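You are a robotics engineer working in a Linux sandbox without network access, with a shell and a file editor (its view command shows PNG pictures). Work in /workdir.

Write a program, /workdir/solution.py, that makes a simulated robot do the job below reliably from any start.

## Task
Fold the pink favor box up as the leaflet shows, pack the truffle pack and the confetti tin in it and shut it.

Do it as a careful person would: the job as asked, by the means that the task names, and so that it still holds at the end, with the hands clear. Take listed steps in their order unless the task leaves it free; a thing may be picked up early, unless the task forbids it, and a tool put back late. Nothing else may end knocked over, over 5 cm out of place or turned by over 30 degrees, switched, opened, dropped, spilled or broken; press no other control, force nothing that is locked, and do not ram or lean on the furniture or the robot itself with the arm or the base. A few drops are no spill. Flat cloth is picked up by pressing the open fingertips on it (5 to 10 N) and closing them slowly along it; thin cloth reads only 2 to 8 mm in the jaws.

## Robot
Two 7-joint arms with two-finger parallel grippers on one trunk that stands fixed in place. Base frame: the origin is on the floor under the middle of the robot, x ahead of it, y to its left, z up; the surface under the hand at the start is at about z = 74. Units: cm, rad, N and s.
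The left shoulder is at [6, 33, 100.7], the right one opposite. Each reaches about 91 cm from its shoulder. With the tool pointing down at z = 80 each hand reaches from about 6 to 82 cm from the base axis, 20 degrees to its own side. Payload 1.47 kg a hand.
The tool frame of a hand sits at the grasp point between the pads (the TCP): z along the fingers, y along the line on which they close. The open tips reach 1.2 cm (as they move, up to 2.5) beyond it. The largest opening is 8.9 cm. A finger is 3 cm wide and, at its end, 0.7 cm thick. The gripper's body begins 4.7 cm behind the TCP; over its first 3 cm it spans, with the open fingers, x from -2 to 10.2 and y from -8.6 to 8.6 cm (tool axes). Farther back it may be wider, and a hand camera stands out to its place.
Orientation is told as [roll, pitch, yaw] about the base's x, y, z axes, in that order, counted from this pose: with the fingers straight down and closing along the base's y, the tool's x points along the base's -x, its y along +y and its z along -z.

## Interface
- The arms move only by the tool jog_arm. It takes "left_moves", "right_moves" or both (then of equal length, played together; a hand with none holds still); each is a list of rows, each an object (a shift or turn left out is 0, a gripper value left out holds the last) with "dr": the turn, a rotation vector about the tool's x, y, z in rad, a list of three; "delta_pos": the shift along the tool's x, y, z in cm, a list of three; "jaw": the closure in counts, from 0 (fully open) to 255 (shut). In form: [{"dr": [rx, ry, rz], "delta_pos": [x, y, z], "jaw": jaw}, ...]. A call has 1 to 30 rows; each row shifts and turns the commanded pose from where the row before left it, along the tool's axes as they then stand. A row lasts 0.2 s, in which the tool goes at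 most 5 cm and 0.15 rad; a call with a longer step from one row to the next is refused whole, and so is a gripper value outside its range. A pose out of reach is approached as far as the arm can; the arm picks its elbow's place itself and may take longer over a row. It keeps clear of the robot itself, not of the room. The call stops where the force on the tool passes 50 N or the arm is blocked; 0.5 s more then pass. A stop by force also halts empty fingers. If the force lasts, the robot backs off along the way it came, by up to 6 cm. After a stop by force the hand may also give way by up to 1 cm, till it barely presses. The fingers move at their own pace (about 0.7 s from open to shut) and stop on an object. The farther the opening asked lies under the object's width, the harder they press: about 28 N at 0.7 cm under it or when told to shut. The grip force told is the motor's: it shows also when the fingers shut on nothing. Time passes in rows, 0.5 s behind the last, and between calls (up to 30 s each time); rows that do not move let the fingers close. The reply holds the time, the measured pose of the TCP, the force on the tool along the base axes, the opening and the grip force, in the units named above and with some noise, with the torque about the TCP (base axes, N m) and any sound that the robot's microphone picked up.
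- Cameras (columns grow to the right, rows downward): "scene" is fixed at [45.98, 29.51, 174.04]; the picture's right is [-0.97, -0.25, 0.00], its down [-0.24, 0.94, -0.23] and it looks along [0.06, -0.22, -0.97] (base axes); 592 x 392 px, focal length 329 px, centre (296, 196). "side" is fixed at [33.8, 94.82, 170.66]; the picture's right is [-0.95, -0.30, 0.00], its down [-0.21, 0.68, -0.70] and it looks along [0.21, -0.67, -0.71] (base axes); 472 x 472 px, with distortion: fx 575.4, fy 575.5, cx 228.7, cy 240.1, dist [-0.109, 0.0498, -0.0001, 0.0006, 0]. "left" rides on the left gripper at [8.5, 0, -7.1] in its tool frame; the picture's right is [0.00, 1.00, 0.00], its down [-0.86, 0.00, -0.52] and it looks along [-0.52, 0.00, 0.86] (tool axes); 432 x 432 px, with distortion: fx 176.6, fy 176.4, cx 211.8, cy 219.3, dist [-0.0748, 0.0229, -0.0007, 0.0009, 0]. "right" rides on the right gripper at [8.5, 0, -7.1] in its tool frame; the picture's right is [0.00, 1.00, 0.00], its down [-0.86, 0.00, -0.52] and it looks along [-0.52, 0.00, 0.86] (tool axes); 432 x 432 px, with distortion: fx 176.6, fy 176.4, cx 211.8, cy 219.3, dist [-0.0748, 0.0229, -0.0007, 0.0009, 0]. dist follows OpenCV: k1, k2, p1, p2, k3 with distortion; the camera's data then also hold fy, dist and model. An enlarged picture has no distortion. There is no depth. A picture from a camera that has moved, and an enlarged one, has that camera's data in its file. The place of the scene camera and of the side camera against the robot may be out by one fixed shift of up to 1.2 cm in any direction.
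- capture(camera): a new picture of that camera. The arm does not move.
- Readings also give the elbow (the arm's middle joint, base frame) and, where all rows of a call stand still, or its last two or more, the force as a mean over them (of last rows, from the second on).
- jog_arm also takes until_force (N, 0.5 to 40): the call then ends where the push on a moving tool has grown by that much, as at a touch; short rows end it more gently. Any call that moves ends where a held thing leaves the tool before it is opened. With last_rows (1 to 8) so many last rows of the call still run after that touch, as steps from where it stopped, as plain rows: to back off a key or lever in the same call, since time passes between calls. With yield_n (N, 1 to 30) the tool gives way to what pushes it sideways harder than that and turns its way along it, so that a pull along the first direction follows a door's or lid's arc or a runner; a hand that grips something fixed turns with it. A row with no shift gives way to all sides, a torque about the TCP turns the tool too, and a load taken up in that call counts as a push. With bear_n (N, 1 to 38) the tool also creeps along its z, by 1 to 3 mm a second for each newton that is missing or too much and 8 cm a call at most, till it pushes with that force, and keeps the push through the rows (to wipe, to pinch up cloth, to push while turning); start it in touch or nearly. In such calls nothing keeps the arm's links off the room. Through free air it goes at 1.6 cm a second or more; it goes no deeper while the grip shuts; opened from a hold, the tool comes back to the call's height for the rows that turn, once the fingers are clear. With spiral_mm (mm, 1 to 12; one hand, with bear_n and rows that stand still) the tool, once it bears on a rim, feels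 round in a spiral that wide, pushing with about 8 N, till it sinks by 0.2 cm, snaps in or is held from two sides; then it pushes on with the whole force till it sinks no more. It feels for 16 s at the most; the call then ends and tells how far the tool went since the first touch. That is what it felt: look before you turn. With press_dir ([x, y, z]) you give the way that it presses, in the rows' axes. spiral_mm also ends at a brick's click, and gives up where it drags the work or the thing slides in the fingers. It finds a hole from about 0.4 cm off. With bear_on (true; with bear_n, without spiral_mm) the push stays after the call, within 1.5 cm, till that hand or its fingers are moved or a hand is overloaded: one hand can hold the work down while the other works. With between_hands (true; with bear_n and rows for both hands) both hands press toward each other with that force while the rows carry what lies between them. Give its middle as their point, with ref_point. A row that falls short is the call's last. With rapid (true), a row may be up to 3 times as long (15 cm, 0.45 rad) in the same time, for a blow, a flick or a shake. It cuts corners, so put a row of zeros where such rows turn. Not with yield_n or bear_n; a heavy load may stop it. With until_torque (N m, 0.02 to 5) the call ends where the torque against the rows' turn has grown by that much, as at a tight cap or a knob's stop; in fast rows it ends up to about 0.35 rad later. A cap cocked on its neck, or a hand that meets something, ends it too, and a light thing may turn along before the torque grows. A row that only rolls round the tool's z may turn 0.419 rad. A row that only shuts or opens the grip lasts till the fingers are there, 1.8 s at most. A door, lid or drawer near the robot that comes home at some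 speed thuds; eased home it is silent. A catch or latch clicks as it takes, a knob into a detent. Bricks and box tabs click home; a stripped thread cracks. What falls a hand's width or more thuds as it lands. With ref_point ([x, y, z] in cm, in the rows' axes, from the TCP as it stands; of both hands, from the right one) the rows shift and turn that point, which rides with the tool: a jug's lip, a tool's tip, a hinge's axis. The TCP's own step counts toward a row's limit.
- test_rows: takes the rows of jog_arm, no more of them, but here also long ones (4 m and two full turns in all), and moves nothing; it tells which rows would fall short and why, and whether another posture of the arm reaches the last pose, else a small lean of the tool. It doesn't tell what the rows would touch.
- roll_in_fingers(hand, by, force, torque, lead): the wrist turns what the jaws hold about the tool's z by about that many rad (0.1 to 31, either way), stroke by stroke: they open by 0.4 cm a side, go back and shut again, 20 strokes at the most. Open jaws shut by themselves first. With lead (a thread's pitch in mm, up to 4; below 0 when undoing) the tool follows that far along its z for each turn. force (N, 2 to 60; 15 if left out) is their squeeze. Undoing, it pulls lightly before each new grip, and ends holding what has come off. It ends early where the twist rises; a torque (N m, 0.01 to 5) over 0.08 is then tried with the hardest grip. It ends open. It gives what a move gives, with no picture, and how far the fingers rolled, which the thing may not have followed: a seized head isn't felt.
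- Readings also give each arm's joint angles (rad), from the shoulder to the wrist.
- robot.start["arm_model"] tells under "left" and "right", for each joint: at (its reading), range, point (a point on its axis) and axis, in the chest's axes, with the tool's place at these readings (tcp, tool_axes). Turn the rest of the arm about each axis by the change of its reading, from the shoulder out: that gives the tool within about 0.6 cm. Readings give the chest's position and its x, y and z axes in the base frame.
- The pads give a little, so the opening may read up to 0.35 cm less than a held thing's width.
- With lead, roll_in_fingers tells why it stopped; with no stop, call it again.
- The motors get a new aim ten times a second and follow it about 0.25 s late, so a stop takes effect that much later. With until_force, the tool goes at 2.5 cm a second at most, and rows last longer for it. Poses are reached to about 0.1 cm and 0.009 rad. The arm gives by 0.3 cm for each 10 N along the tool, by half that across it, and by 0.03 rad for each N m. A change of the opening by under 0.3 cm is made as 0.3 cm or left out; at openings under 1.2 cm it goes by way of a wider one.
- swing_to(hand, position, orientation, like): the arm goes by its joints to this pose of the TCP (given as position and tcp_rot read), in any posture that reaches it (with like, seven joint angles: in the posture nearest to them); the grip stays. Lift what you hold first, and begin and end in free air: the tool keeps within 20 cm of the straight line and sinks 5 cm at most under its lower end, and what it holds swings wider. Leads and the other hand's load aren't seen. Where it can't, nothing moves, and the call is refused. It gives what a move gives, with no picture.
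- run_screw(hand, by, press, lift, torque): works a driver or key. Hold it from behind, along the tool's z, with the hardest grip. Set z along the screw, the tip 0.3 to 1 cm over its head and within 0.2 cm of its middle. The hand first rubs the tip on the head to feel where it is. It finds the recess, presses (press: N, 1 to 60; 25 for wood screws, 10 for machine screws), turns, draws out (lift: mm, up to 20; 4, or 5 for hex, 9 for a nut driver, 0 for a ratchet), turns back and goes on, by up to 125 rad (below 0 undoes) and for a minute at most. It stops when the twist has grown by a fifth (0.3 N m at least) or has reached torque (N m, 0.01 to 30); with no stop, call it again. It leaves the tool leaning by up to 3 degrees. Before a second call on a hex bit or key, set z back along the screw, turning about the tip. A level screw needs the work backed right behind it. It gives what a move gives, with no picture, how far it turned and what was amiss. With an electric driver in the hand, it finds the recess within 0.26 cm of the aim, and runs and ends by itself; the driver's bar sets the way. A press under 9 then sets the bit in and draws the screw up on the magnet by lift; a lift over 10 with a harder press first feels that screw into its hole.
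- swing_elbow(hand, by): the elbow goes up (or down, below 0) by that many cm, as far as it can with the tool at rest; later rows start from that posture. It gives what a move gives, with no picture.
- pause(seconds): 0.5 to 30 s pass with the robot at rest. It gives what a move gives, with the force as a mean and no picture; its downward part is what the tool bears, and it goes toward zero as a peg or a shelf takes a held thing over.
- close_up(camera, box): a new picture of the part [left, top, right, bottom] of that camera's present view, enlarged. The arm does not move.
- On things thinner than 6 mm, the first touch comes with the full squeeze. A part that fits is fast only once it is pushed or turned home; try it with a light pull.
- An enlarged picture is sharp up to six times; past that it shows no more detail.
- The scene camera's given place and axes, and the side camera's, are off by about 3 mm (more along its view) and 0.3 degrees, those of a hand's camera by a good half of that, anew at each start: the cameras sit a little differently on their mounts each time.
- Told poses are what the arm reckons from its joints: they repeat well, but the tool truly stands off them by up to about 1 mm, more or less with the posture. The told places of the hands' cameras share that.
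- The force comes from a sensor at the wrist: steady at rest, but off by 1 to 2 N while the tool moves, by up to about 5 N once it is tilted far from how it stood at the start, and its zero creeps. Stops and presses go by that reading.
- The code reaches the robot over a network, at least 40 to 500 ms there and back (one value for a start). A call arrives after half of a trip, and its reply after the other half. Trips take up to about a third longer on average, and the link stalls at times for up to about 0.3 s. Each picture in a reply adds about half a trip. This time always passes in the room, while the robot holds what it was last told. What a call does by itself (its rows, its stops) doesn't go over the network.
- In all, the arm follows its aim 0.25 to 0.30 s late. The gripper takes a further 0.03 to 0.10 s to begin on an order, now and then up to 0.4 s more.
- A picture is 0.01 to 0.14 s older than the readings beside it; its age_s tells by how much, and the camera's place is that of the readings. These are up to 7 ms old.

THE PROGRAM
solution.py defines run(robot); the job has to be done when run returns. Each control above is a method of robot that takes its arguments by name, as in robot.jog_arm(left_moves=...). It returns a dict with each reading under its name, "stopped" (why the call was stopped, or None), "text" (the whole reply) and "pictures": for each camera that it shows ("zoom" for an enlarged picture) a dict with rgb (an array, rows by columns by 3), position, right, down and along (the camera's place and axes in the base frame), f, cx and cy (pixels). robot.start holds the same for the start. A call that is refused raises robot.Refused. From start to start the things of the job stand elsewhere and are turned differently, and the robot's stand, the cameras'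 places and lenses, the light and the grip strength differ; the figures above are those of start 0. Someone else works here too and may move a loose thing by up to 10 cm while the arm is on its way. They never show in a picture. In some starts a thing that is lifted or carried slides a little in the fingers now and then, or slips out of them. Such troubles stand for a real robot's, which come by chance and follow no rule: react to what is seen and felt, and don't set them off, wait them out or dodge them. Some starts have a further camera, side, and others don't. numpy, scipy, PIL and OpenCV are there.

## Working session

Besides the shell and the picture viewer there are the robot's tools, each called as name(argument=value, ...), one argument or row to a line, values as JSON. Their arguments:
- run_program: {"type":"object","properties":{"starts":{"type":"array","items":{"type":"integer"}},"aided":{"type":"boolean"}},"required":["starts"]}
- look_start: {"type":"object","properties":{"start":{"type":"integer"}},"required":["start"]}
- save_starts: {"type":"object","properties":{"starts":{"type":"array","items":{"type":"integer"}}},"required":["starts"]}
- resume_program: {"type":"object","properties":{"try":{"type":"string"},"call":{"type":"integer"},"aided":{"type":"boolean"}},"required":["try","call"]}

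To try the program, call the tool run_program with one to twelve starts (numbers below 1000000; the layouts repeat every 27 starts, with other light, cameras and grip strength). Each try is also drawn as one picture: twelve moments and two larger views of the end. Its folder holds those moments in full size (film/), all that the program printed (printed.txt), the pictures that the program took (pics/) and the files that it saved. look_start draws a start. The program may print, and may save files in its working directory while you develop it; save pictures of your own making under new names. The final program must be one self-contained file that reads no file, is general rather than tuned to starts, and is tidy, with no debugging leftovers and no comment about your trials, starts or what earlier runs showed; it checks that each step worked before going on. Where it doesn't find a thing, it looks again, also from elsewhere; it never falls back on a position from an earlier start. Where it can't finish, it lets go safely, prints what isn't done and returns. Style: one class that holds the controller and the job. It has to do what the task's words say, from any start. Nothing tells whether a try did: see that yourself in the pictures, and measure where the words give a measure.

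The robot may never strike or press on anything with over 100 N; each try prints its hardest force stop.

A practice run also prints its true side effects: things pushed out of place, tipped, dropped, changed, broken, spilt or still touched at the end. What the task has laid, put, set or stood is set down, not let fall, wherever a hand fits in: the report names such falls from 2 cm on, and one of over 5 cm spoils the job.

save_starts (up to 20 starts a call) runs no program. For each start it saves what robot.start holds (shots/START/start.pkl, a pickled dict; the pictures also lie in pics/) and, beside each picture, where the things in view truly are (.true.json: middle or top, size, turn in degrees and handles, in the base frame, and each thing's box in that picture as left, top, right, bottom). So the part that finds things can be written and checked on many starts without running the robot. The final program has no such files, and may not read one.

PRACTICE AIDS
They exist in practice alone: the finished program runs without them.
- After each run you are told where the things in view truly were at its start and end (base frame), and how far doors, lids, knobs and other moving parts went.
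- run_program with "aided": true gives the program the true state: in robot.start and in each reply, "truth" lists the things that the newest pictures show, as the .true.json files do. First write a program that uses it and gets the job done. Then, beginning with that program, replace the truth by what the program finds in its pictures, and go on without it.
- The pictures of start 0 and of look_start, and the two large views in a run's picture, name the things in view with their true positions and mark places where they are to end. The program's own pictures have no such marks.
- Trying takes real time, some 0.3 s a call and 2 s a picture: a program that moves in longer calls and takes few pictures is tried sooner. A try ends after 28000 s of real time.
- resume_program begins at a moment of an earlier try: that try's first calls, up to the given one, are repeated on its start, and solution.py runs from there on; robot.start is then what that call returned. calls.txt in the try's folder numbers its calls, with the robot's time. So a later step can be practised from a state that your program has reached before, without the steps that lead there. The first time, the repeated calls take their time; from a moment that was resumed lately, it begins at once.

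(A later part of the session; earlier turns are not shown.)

View /workdir/tmp/a.png

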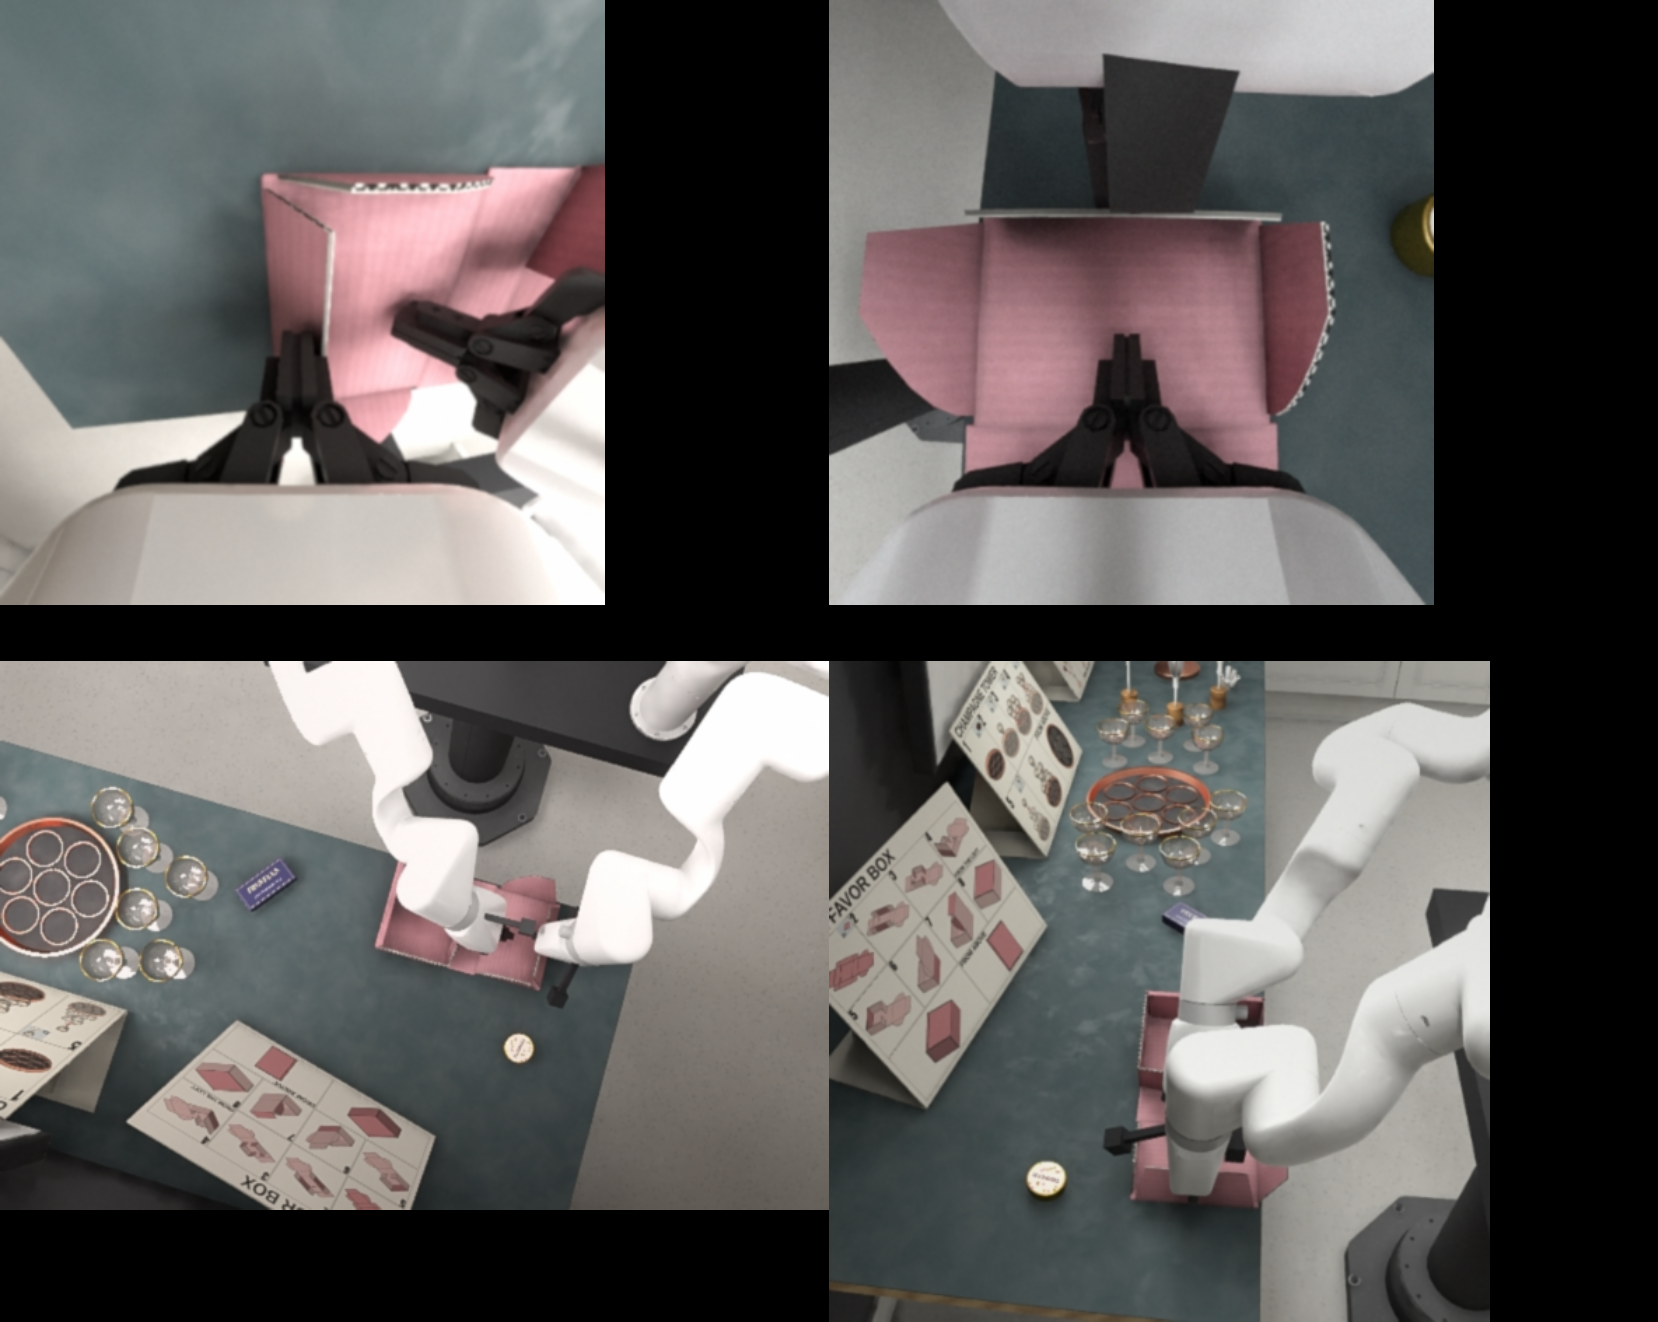

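```bash
cd /workdir && wc -l src/*.py && cat src/head.py src/arm.py
```

```text
  217 src/arm.py
  117 src/dev.py
    4 src/e.py
   26 src/f.py
   10 src/g.py
  160 src/head.py
  586 src/job.py
  126 src/room.py
  208 src/sight.py
    2 src/state.py
    4 src/tail.py
 1460 total
"""Folds the pink favor box, packs the truffle pack and the confetti tin in it and shuts it."""
import re

import cv2
import numpy as np
from scipy import ndimage
from scipy.optimize import least_squares
from scipy.spatial.transform import Rotation as Rot

HANDS = ('left', 'right')
TOOL_DOWN = np.diag([-1.0, 1.0, -1.0])
UP = np.array([0.0, 0.0, 1.0])
OPEN = 8.9
BOARD = 0.15
FLOOR = 2 * BOARD
TRAVEL = 15.0
TALL = 10.0
WRIST = 24.7
REACH = 69.0
FARTHEST = 56.8

# Corners of the shut gripper in tool axes, counted from its fingertips, and which of them move out with the fingers.
HULL = np.array([(x, side * y, -back) for side in (-1, 0, 1) for xs, y, back in (
    ((-1.6, 1.6), 1.3, 0.5), ((-1.9, 1.9), 4.2, 4.5), ((-1.9, 1.9), 4.2, 6.0), ((-2.5, 3.8), 5.1, 7.2),
    ((-2.5, 3.8), 5.1, 10.0), ((-5.5, 7.5, 10.7), 2.2, 9.0), ((-5.5, 10.7), 2.2, 12.5)) for x in xs])
HULL_SPREAD = np.sign(HULL) * (0, 1, 0) * (HULL[:, 2:] > -7)

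# The top view of the table has x down its rows and y along its columns.
MAP_CORNER = np.array([20.0, -70.0])
MAP_SHAPE = (320, 560)
MAP_SCALE = 4

# Length, width and height; the tin is round.
TRUFFLE, TIN = 'truffle pack', 'confetti tin'
ITEMS = {TRUFFLE: (10.5, 5.0, 1.9), TIN: (5.2, 5.2, 1.8)}

# Where each item goes in the tray, and how near the front wall it may lie: the pack leaves the tin room, the tin the flap.
SEATS = {TRUFFLE: (0.0, 3.4, 0.0), TIN: (0.0, -2.05, 0.0)}
FRONT_LIMITS = {TRUFFLE: 0.2, TIN: -5.15}


def blank_panels():
    """Each panel of the flat blank in box axes: its parent, its outline from the crease on, its azimuth from there."""
    def mirrored(half):
        return half + [(-x, y) for x, y in half[::-1]]
    panels = {
        'base': (None, mirrored([(8.65, -6.67), (8.65, 6.64)]), 0),
        'front': ('base', mirrored([(8.8, -6.67), (8.8, -12.38)]), -90),
        'rim': ('front', mirrored([(8.42, -12.38), (8.42, -13.06)]), -90),
        'inner': ('rim', mirrored([(8.4, -13.06), (8.1, -18.45), (6.4, -18.45), (6.4, -18.75), (3.1, -18.75),
                                   (3.1, -18.45)]), -90),
        'back': ('base', mirrored([(8.5, 6.64), (8.5, 12.33)]), 90),
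        'lid': ('back', mirrored([(8.2, 12.33), (8.2, 24.65)]), 90),
        'flap': ('lid', mirrored([(7.7, 24.65), (6.55, 29.5)]), 90)}
    for name, s in (('far', 1), ('near', -1)):
        panels[name + ' side'] = 'base', [(s * 8.65, -6.35), (s * 14.4, -6.35), (s * 14.4, 6.35),
                                          (s * 8.65, 6.35)], 90 - 90 * s
        panels[name + ' wing'] = 'lid', [(s * x, y) for x, y in (
            (8.17, 13), (9.2, 13.2), (10.1, 13.9), (11.1, 15), (12.05, 16.5), (13.1, 18.4), (13.1, 22.1),
            (8.17, 24))], 90 - 90 * s
        for end, e in (('front', -1), ('back', 1)):
            panels[f'{name} {end} ear'] = name + ' side', [(s * x, e * y) for x, y in (
                (8.85, 6.35), (14.25, 6.35), (14.25, 10.25), (13.25, 12.3), (8.85, 12.3))], 90 * e
    return {name: (parent, np.c_[np.array(outline, float), np.full(len(outline), BOARD)], azimuth)
            for name, (parent, outline, azimuth) in panels.items()}


PANELS = blank_panels()
SIDES, WINGS = ('far side', 'near side'), ('far wing', 'near wing')
BACK_CREASE = np.array([0, 6.64, BOARD])


def turn(axis, degrees):
    return Rot.from_euler(axis, degrees, degrees=True).as_matrix()


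def unit(v):
    return v / np.maximum(np.linalg.norm(v, axis=-1, keepdims=True), 1e-9)


def heading(azimuth):
    return np.array([np.cos(np.radians(azimuth)), np.sin(np.radians(azimuth)), 0.0])


def ray(degrees):
    """A direction in the box's YZ plane, counted from Y toward up."""
    return np.roll(heading(degrees), 1)


def stance(camera, toward=0.0, lean=0.0):
    """Fingers down, the camera at one azimuth, the body leant toward another."""
    upright = turn('z', camera) @ np.diag([1.0, -1.0, -1.0])
    return turn('z', toward) @ turn('y', lean) @ turn('z', -toward) @ upright


def tip_reach(width):
    """How far the fingertips stand beyond the TCP at this opening."""
    return np.sqrt(5.5 ** 2 - (width / 2 - 1) ** 2) - 3.02


def box_axes(yaw):
    """X away from the robot and Y toward the lid: mirrored where the lid lies to the right."""
    return turn('z', yaw) @ np.diag([np.sign(np.cos(np.radians(yaw))), 1.0, 1.0])


def project(picture, points):
    """Pixels of base-frame points, and their depths."""
    x, y, depth = np.moveaxis((points - picture['position']) @ picture['axes'], -1, 0)
    x, y = (np.clip(v / np.maximum(depth, 0.5), -2.5, 2.5) for v in (x, y))
    if picture.get('dist') is not None:
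        k1, k2, p1, p2, k3 = picture['dist']
        r = x * x + y * y
        s = 1 + k1 * r + k2 * r * r + k3 * r ** 3
        x, y = x * s + 2 * p1 * x * y + p2 * (r + 2 * x * x), y * s + p1 * (r + 2 * y * y) + 2 * p2 * x * y
    focal = picture['f'], picture.get('fy', picture['f'])
    return np.stack([x, y], -1) * focal + (picture['cx'] - 0.5, picture['cy'] - 0.5), depth


def sample(image, pixels):
    pixels = pixels.astype(np.float32)
    return cv2.remap(image, pixels[..., 0], pixels[..., 1], cv2.INTER_LINEAR, borderValue=(np.nan,) * 3)


def cells(points):
    """Column and row in the top view."""
    return ((np.asarray(points)[..., :2] - MAP_CORNER) * MAP_SCALE)[..., ::-1]


def painted(polygons, shape=MAP_SHAPE):
    mask = np.zeros(shape, np.uint8)
    for polygon in polygons:
        cv2.fillPoly(mask, [np.round(polygon * 16).astype(np.int32)], 1, shift=4)
    return mask


def spaced(mask):
    """For each cell of the top view, how far off the nearest marked cell lies."""
    return cv2.distanceTransform((~mask).astype(np.uint8), cv2.DIST_L2, 5) / MAP_SCALE


def dense(outline):
    return np.concatenate([np.linspace(a, b, int(np.linalg.norm(b - a) / 0.4) + 1, endpoint=False)
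                           for a, b in zip(outline, np.roll(outline, -1, 0))])


def rectangle(left, right, near, far):
    return np.array([(left, near, 0), (right, near, 0), (right, far, 0), (left, far, 0)], float)


def footprint(name, yaw, margin=0.0):
    """An item's outline about its middle."""
    length, width = np.array(ITEMS[name][:2]) / 2 + margin
    if length == width:
        return np.array([width * heading(azimuth) for azimuth in range(0, 360, 10)])
    return rectangle(-length, length, -width, width) @ turn('z', yaw).T


class Trouble(Exception):
    pass



class BoxPacker:
    """Controller and job. Points are in box axes; the fore hand works at the front wall, the aft hand at the lid."""

    def __init__(self, robot):
        self.robot = robot
        self.reading = robot.start
        self.arms = {hand: {key: np.array(value, float) for key, value in robot.start['arm_model'][hand].items()}
                     for hand in HANDS}
        self.chest = np.array(robot.start['chest position'], float)
        self.aim = {hand: self.pose(hand) for hand in HANDS}
        self.width = {hand: self.opening(hand) for hand in HANDS}
        self.touch = {}
        self.clicks = 0
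        self.table = 74.0
        self.folds = dict.fromkeys(PANELS, 0.0)
        self.bent = set()
        self.mounts = {camera: np.zeros(6) for camera in (*HANDS, 'scene')}
        self.items = {}
        self.edge, self.end = MAP_CORNER[0], np.inf
        self.bare = np.zeros(MAP_SHAPE, bool)
        self.set_frame((0.0, 0.0, 0.0))

    # Readings and frames

    def note(self, reply):
        if 'left_position' in reply:
            self.reading = reply
        self.clicks += sum(line.count('click') for line in re.findall('heard:.*', reply['text']))
        return reply

    def pose(self, hand):
        rotation = Rot.from_euler('xyz', self.reading[hand + '_tcp_rot']).as_matrix() @ TOOL_DOWN
        return np.array(self.reading[hand + '_position'], float), rotation

    def opening(self, hand):
        return self.reading[hand + '_gripper_width']

    def force(self, hand):
        return np.array(self.reading[hand + '_contact_force']) @ self.axes

    def set_frame(self, pose):
        self.box = np.array(pose, float)
        self.origin = np.array([pose[0], pose[1], self.table])
        self.axes = box_axes(pose[2])
        self.mirror = np.sign(np.linalg.det(self.axes))
        self.aft, self.fore = HANDS[::int(self.mirror)]

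    def world(self, points):
        return self.origin + np.asarray(points, float) @ self.axes.T

    def local(self, points):
        return (points - self.origin) @ self.axes

    def azimuth(self, degrees):
        """The box azimuth of a base-frame azimuth."""
        x, y, _ = heading(degrees) @ self.axes
        return np.degrees(np.arctan2(y, x))

    def place(self, point, attitude, width=0.0, finger=None):
        """Waypoint with the fingertips' middle, or the pad tip of the finger on the side `finger`, at a box point."""
        offset = np.array([0.0, 0.0, tip_reach(width)])
        if finger is not None:
            offset[1] = np.sign(attitude[:, 1] @ finger) * width / 2
        rotation = self.axes @ attitude @ np.diag([1.0, self.mirror, 1.0])
        return self.world(np.asarray(point, float) - attitude @ offset), rotation, width

    def against(self, point, normal, attitude, gap=0.0):
        """Waypoint with the shut fingers touching a board at this point of its mid-plane, from the normal's side."""
        n = normal @ attitude
        corners = np.array([[1.6, 0.62, 0.0], [0.8, 1.3, -0.8]]) * [*-np.clip(5 * n[:2], -1, 1), 1]
        return self.place(point + (BOARD + gap) * normal - attitude @ corners[np.argmin(corners @ n)], attitude)

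    def shifted(self, hand, by=(0, 0, 0), width=None):
        position, rotation = self.aim[hand]
        return position + self.axes @ np.asarray(by, float), rotation, self.width[hand] if width is None else width

    def aimed_tip(self, hand, finger=None):
        """Box point at which the fingertips' middle, or one pad tip, is aimed."""
        (position, rotation), width = self.aim[hand], self.width[hand]
        side = 0.0 if finger is None else np.sign(rotation[:, 1] @ self.axes @ finger)
        return self.local(position + rotation @ (0.0, side * width / 2, tip_reach(width)))

    # Moving

    def move(self, paths, step=4.0, twist=0.14, carrying=False, **options):
        """Run each hand through its waypoints, together; tells whether a touch ended the move."""
        paths = {hand: path if isinstance(path, list) else [path] for hand, path in paths.items()}
        poses = {hand: [self.shifted(hand)] for hand in paths}
        for i in range(max(map(len, paths.values()))):
            legs = {}
            for hand, path in paths.items():
                (p0, r0, w0), (p1, r1, w1) = poses[hand][-1], path[min(i, len(path) - 1)]
                legs[hand] = p1 - p0, Rot.from_matrix(r0.T @ r1).as_rotvec(), w1 - w0
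            count = np.ceil(max(max(np.linalg.norm(dp) / step, np.linalg.norm(dr) / twist, abs(dw) / step / 2, 0.5)
                                for dp, dr, dw in legs.values()) - 1e-6)
            for hand, (dp, dr, dw) in legs.items():
                p, r, w = poses[hand][-1]
                poses[hand] += [(p + t * dp, r @ Rot.from_rotvec(t * dr).as_matrix(), w + t * dw)
                                for t in np.arange(1, count + 1) / count]
        done, total = 0, len(next(iter(poses.values()))) - 1
        while done < total:
            last = min(done + 30, total)
            rows = {hand + '_moves': self.rows(hand, poses[hand][done + 1:last + 1]) for hand in poses}
            reply = self.note(self.robot.jog_arm(**rows, **options))
            stop = reply['stopped'] or ''
            row = re.search(r'row (\d+)', stop)
            done = done + int(row.group(1)) if row else last
            for hand in poses:
                position, rotation, self.width[hand] = poses[hand][done]
                self.aim[hand] = position, rotation
            meant = {hand: self.shifted(hand) for hand in HANDS}
            if stop:
                self.resync({hand: path[done][0] - path[done - 1][0] for hand, path in poses.items()
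                             if 'on the row' in stop})
            if 'out of reach' in reply['text']:
                self.resync({})
                raise Trouble('a place is out of reach')
            if 'as much as was asked' in stop:
                return True
            if 'left the tool' in stop and not carrying:
                self.move(meant, step, twist)
            elif stop:
                raise Trouble('the arm was ' + stop)
        return False

    def rows(self, hand, poses):
        rows, (p0, r0, w0) = [], self.shifted(hand)
        for p, r, w in poses:
            rows.append({'delta_pos': (r0.T @ (p - p0)).tolist(), 'dr': Rot.from_matrix(r0.T @ r).as_rotvec().tolist()})
            if abs(w - w0) > 1e-6:
                rows[-1]['jaw'] = int(np.clip(round(255 * (1 - w / OPEN)), 0, 255))
            p0, r0, w0 = p, r, w
        return rows

    def resync(self, lines):
        """After a stop the robot aims where it stands, or at the nearest point of the row that it was in."""
        for hand in HANDS:
            line, (position, rotation) = unit(lines.get(hand, np.zeros(3))), self.aim[hand]
            along = position + line * (line @ (self.pose(hand)[0] - position))
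            self.aim[hand] = (along, rotation) if np.linalg.norm(line) > 0.5 else self.pose(hand)

    def wait(self, seconds):
        self.note(self.robot.pause(seconds=seconds))

    def steer(self, wishes, directions=np.eye(3), tolerance=1.2, give=0.04):
        """Nudge the hands till the forces on them along these box directions are as wished."""
        for _ in range(8):
            errors = {hand: np.asarray(wish) - directions @ self.force(hand) for hand, wish in wishes.items()}
            if max(np.abs(error).max() for error in errors.values()) < tolerance:
                return
            self.move({hand: self.shifted(hand, -give * error @ directions) for hand, error in errors.items()}, step=0.4)

    def insist(self, hand, waypoint):
        """Make up for the arm's give till the hand truly stands at the waypoint, or meets a firm stop."""
        for _ in range(4):
            lack = (waypoint[0] - self.pose(hand)[0]) @ self.axes
            if np.linalg.norm(lack) < 0.08 or np.linalg.norm(self.force(hand)) > 20:
                return
            self.move({hand: self.shifted(hand, 0.9 * lack)}, step=0.3)

    def linkage(self, hand, angles):
        """The tool's pose at these joint angles, with a point and the axis of each joint."""
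        arm = self.arms[hand]
        rotation, shift, points, axes = np.eye(3), self.chest, [], []
        for point, axis, angle in zip(arm['point'], unit(arm['axis']), angles - arm['at']):
            points.append(rotation @ point + shift)
            axes.append(rotation @ axis)
            rotation = rotation @ Rot.from_rotvec(axis * angle).as_matrix()
            shift = points[-1] - rotation @ point
        tool = Rot.from_matrix(arm['tool_axes'].T).as_matrix()
        return rotation @ arm['tcp'] + shift, rotation @ tool, np.array(points), np.array(axes)

    def posture(self, hand, position, rotation):
        """Joint angles for a pose, with the elbow up."""
        easy = angles = np.array([0.3, 0.3, 0.0, 1.8, 0.0, 1.1, 0.0])
        for i in range(40):
            tcp, tool, points, axes = self.linkage(hand, angles)
            error = np.r_[(position - tcp) / 30, Rot.from_matrix(rotation @ tool.T).as_rotvec()]
            jacobian = np.vstack([np.cross(axes, tcp - points).T / 30, axes.T])
            inverse = jacobian.T @ np.linalg.inv(jacobian @ jacobian.T + 1e-4 * np.eye(6))
            ease = (easy - angles) * (0.2, 0.2, 0.6, 0.2, 0.2, 0.2, 0.0) * (i < 35)
            change = inverse @ error + ease - inverse @ jacobian @ ease
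            angles = np.clip(angles + change / max(1.0, np.abs(change).max() / 0.3), *self.arms[hand]['range'].T)
        return angles

    def travel_height(self):
        return max(TRAVEL, self.surface()[:, 2].max() - self.table + 3)

    def rise(self, hand):
        lack = self.travel_height() - self.aimed_tip(hand)[2]
        if lack > 1.0:
            self.move({hand: self.shifted(hand, lack * UP)})

    def travel(self, hand, waypoint):
        """Go up clear of everything, then by the joints to a waypoint, or to travel height above it."""
        self.rise(hand)
        position, rotation, width = waypoint
        tips = position[2] + rotation[2, 2] * tip_reach(width) - self.table
        position = position + UP * max(self.travel_height() - tips, 0.0)
        self.note(self.robot.swing_to(hand=hand, position=position.tolist(),
                                      orientation=Rot.from_matrix(rotation @ TOOL_DOWN.T).as_euler('xyz').tolist(),
                                      like=self.posture(hand, position, rotation).tolist()))
        self.aim[hand] = position, rotation
        if self.reading['stopped']:
            self.resync({})
            raise Trouble('the arm was ' + self.reading['stopped'])
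        if abs(width - self.width[hand]) > 0.1:
            self.move({hand: self.shifted(hand, width=width)})

    def stand_by(self, hand):
        """Take a hand back to its own side, out of the other's way and the cameras' view."""
        side = 1 if hand == 'left' else -1
        position = np.array([24.0, side * 52.0, self.table + 28])
        if np.linalg.norm(position - self.aim[hand][0]) > 1:
            self.travel(hand, (position, stance(-side * 45), self.width[hand]))
```

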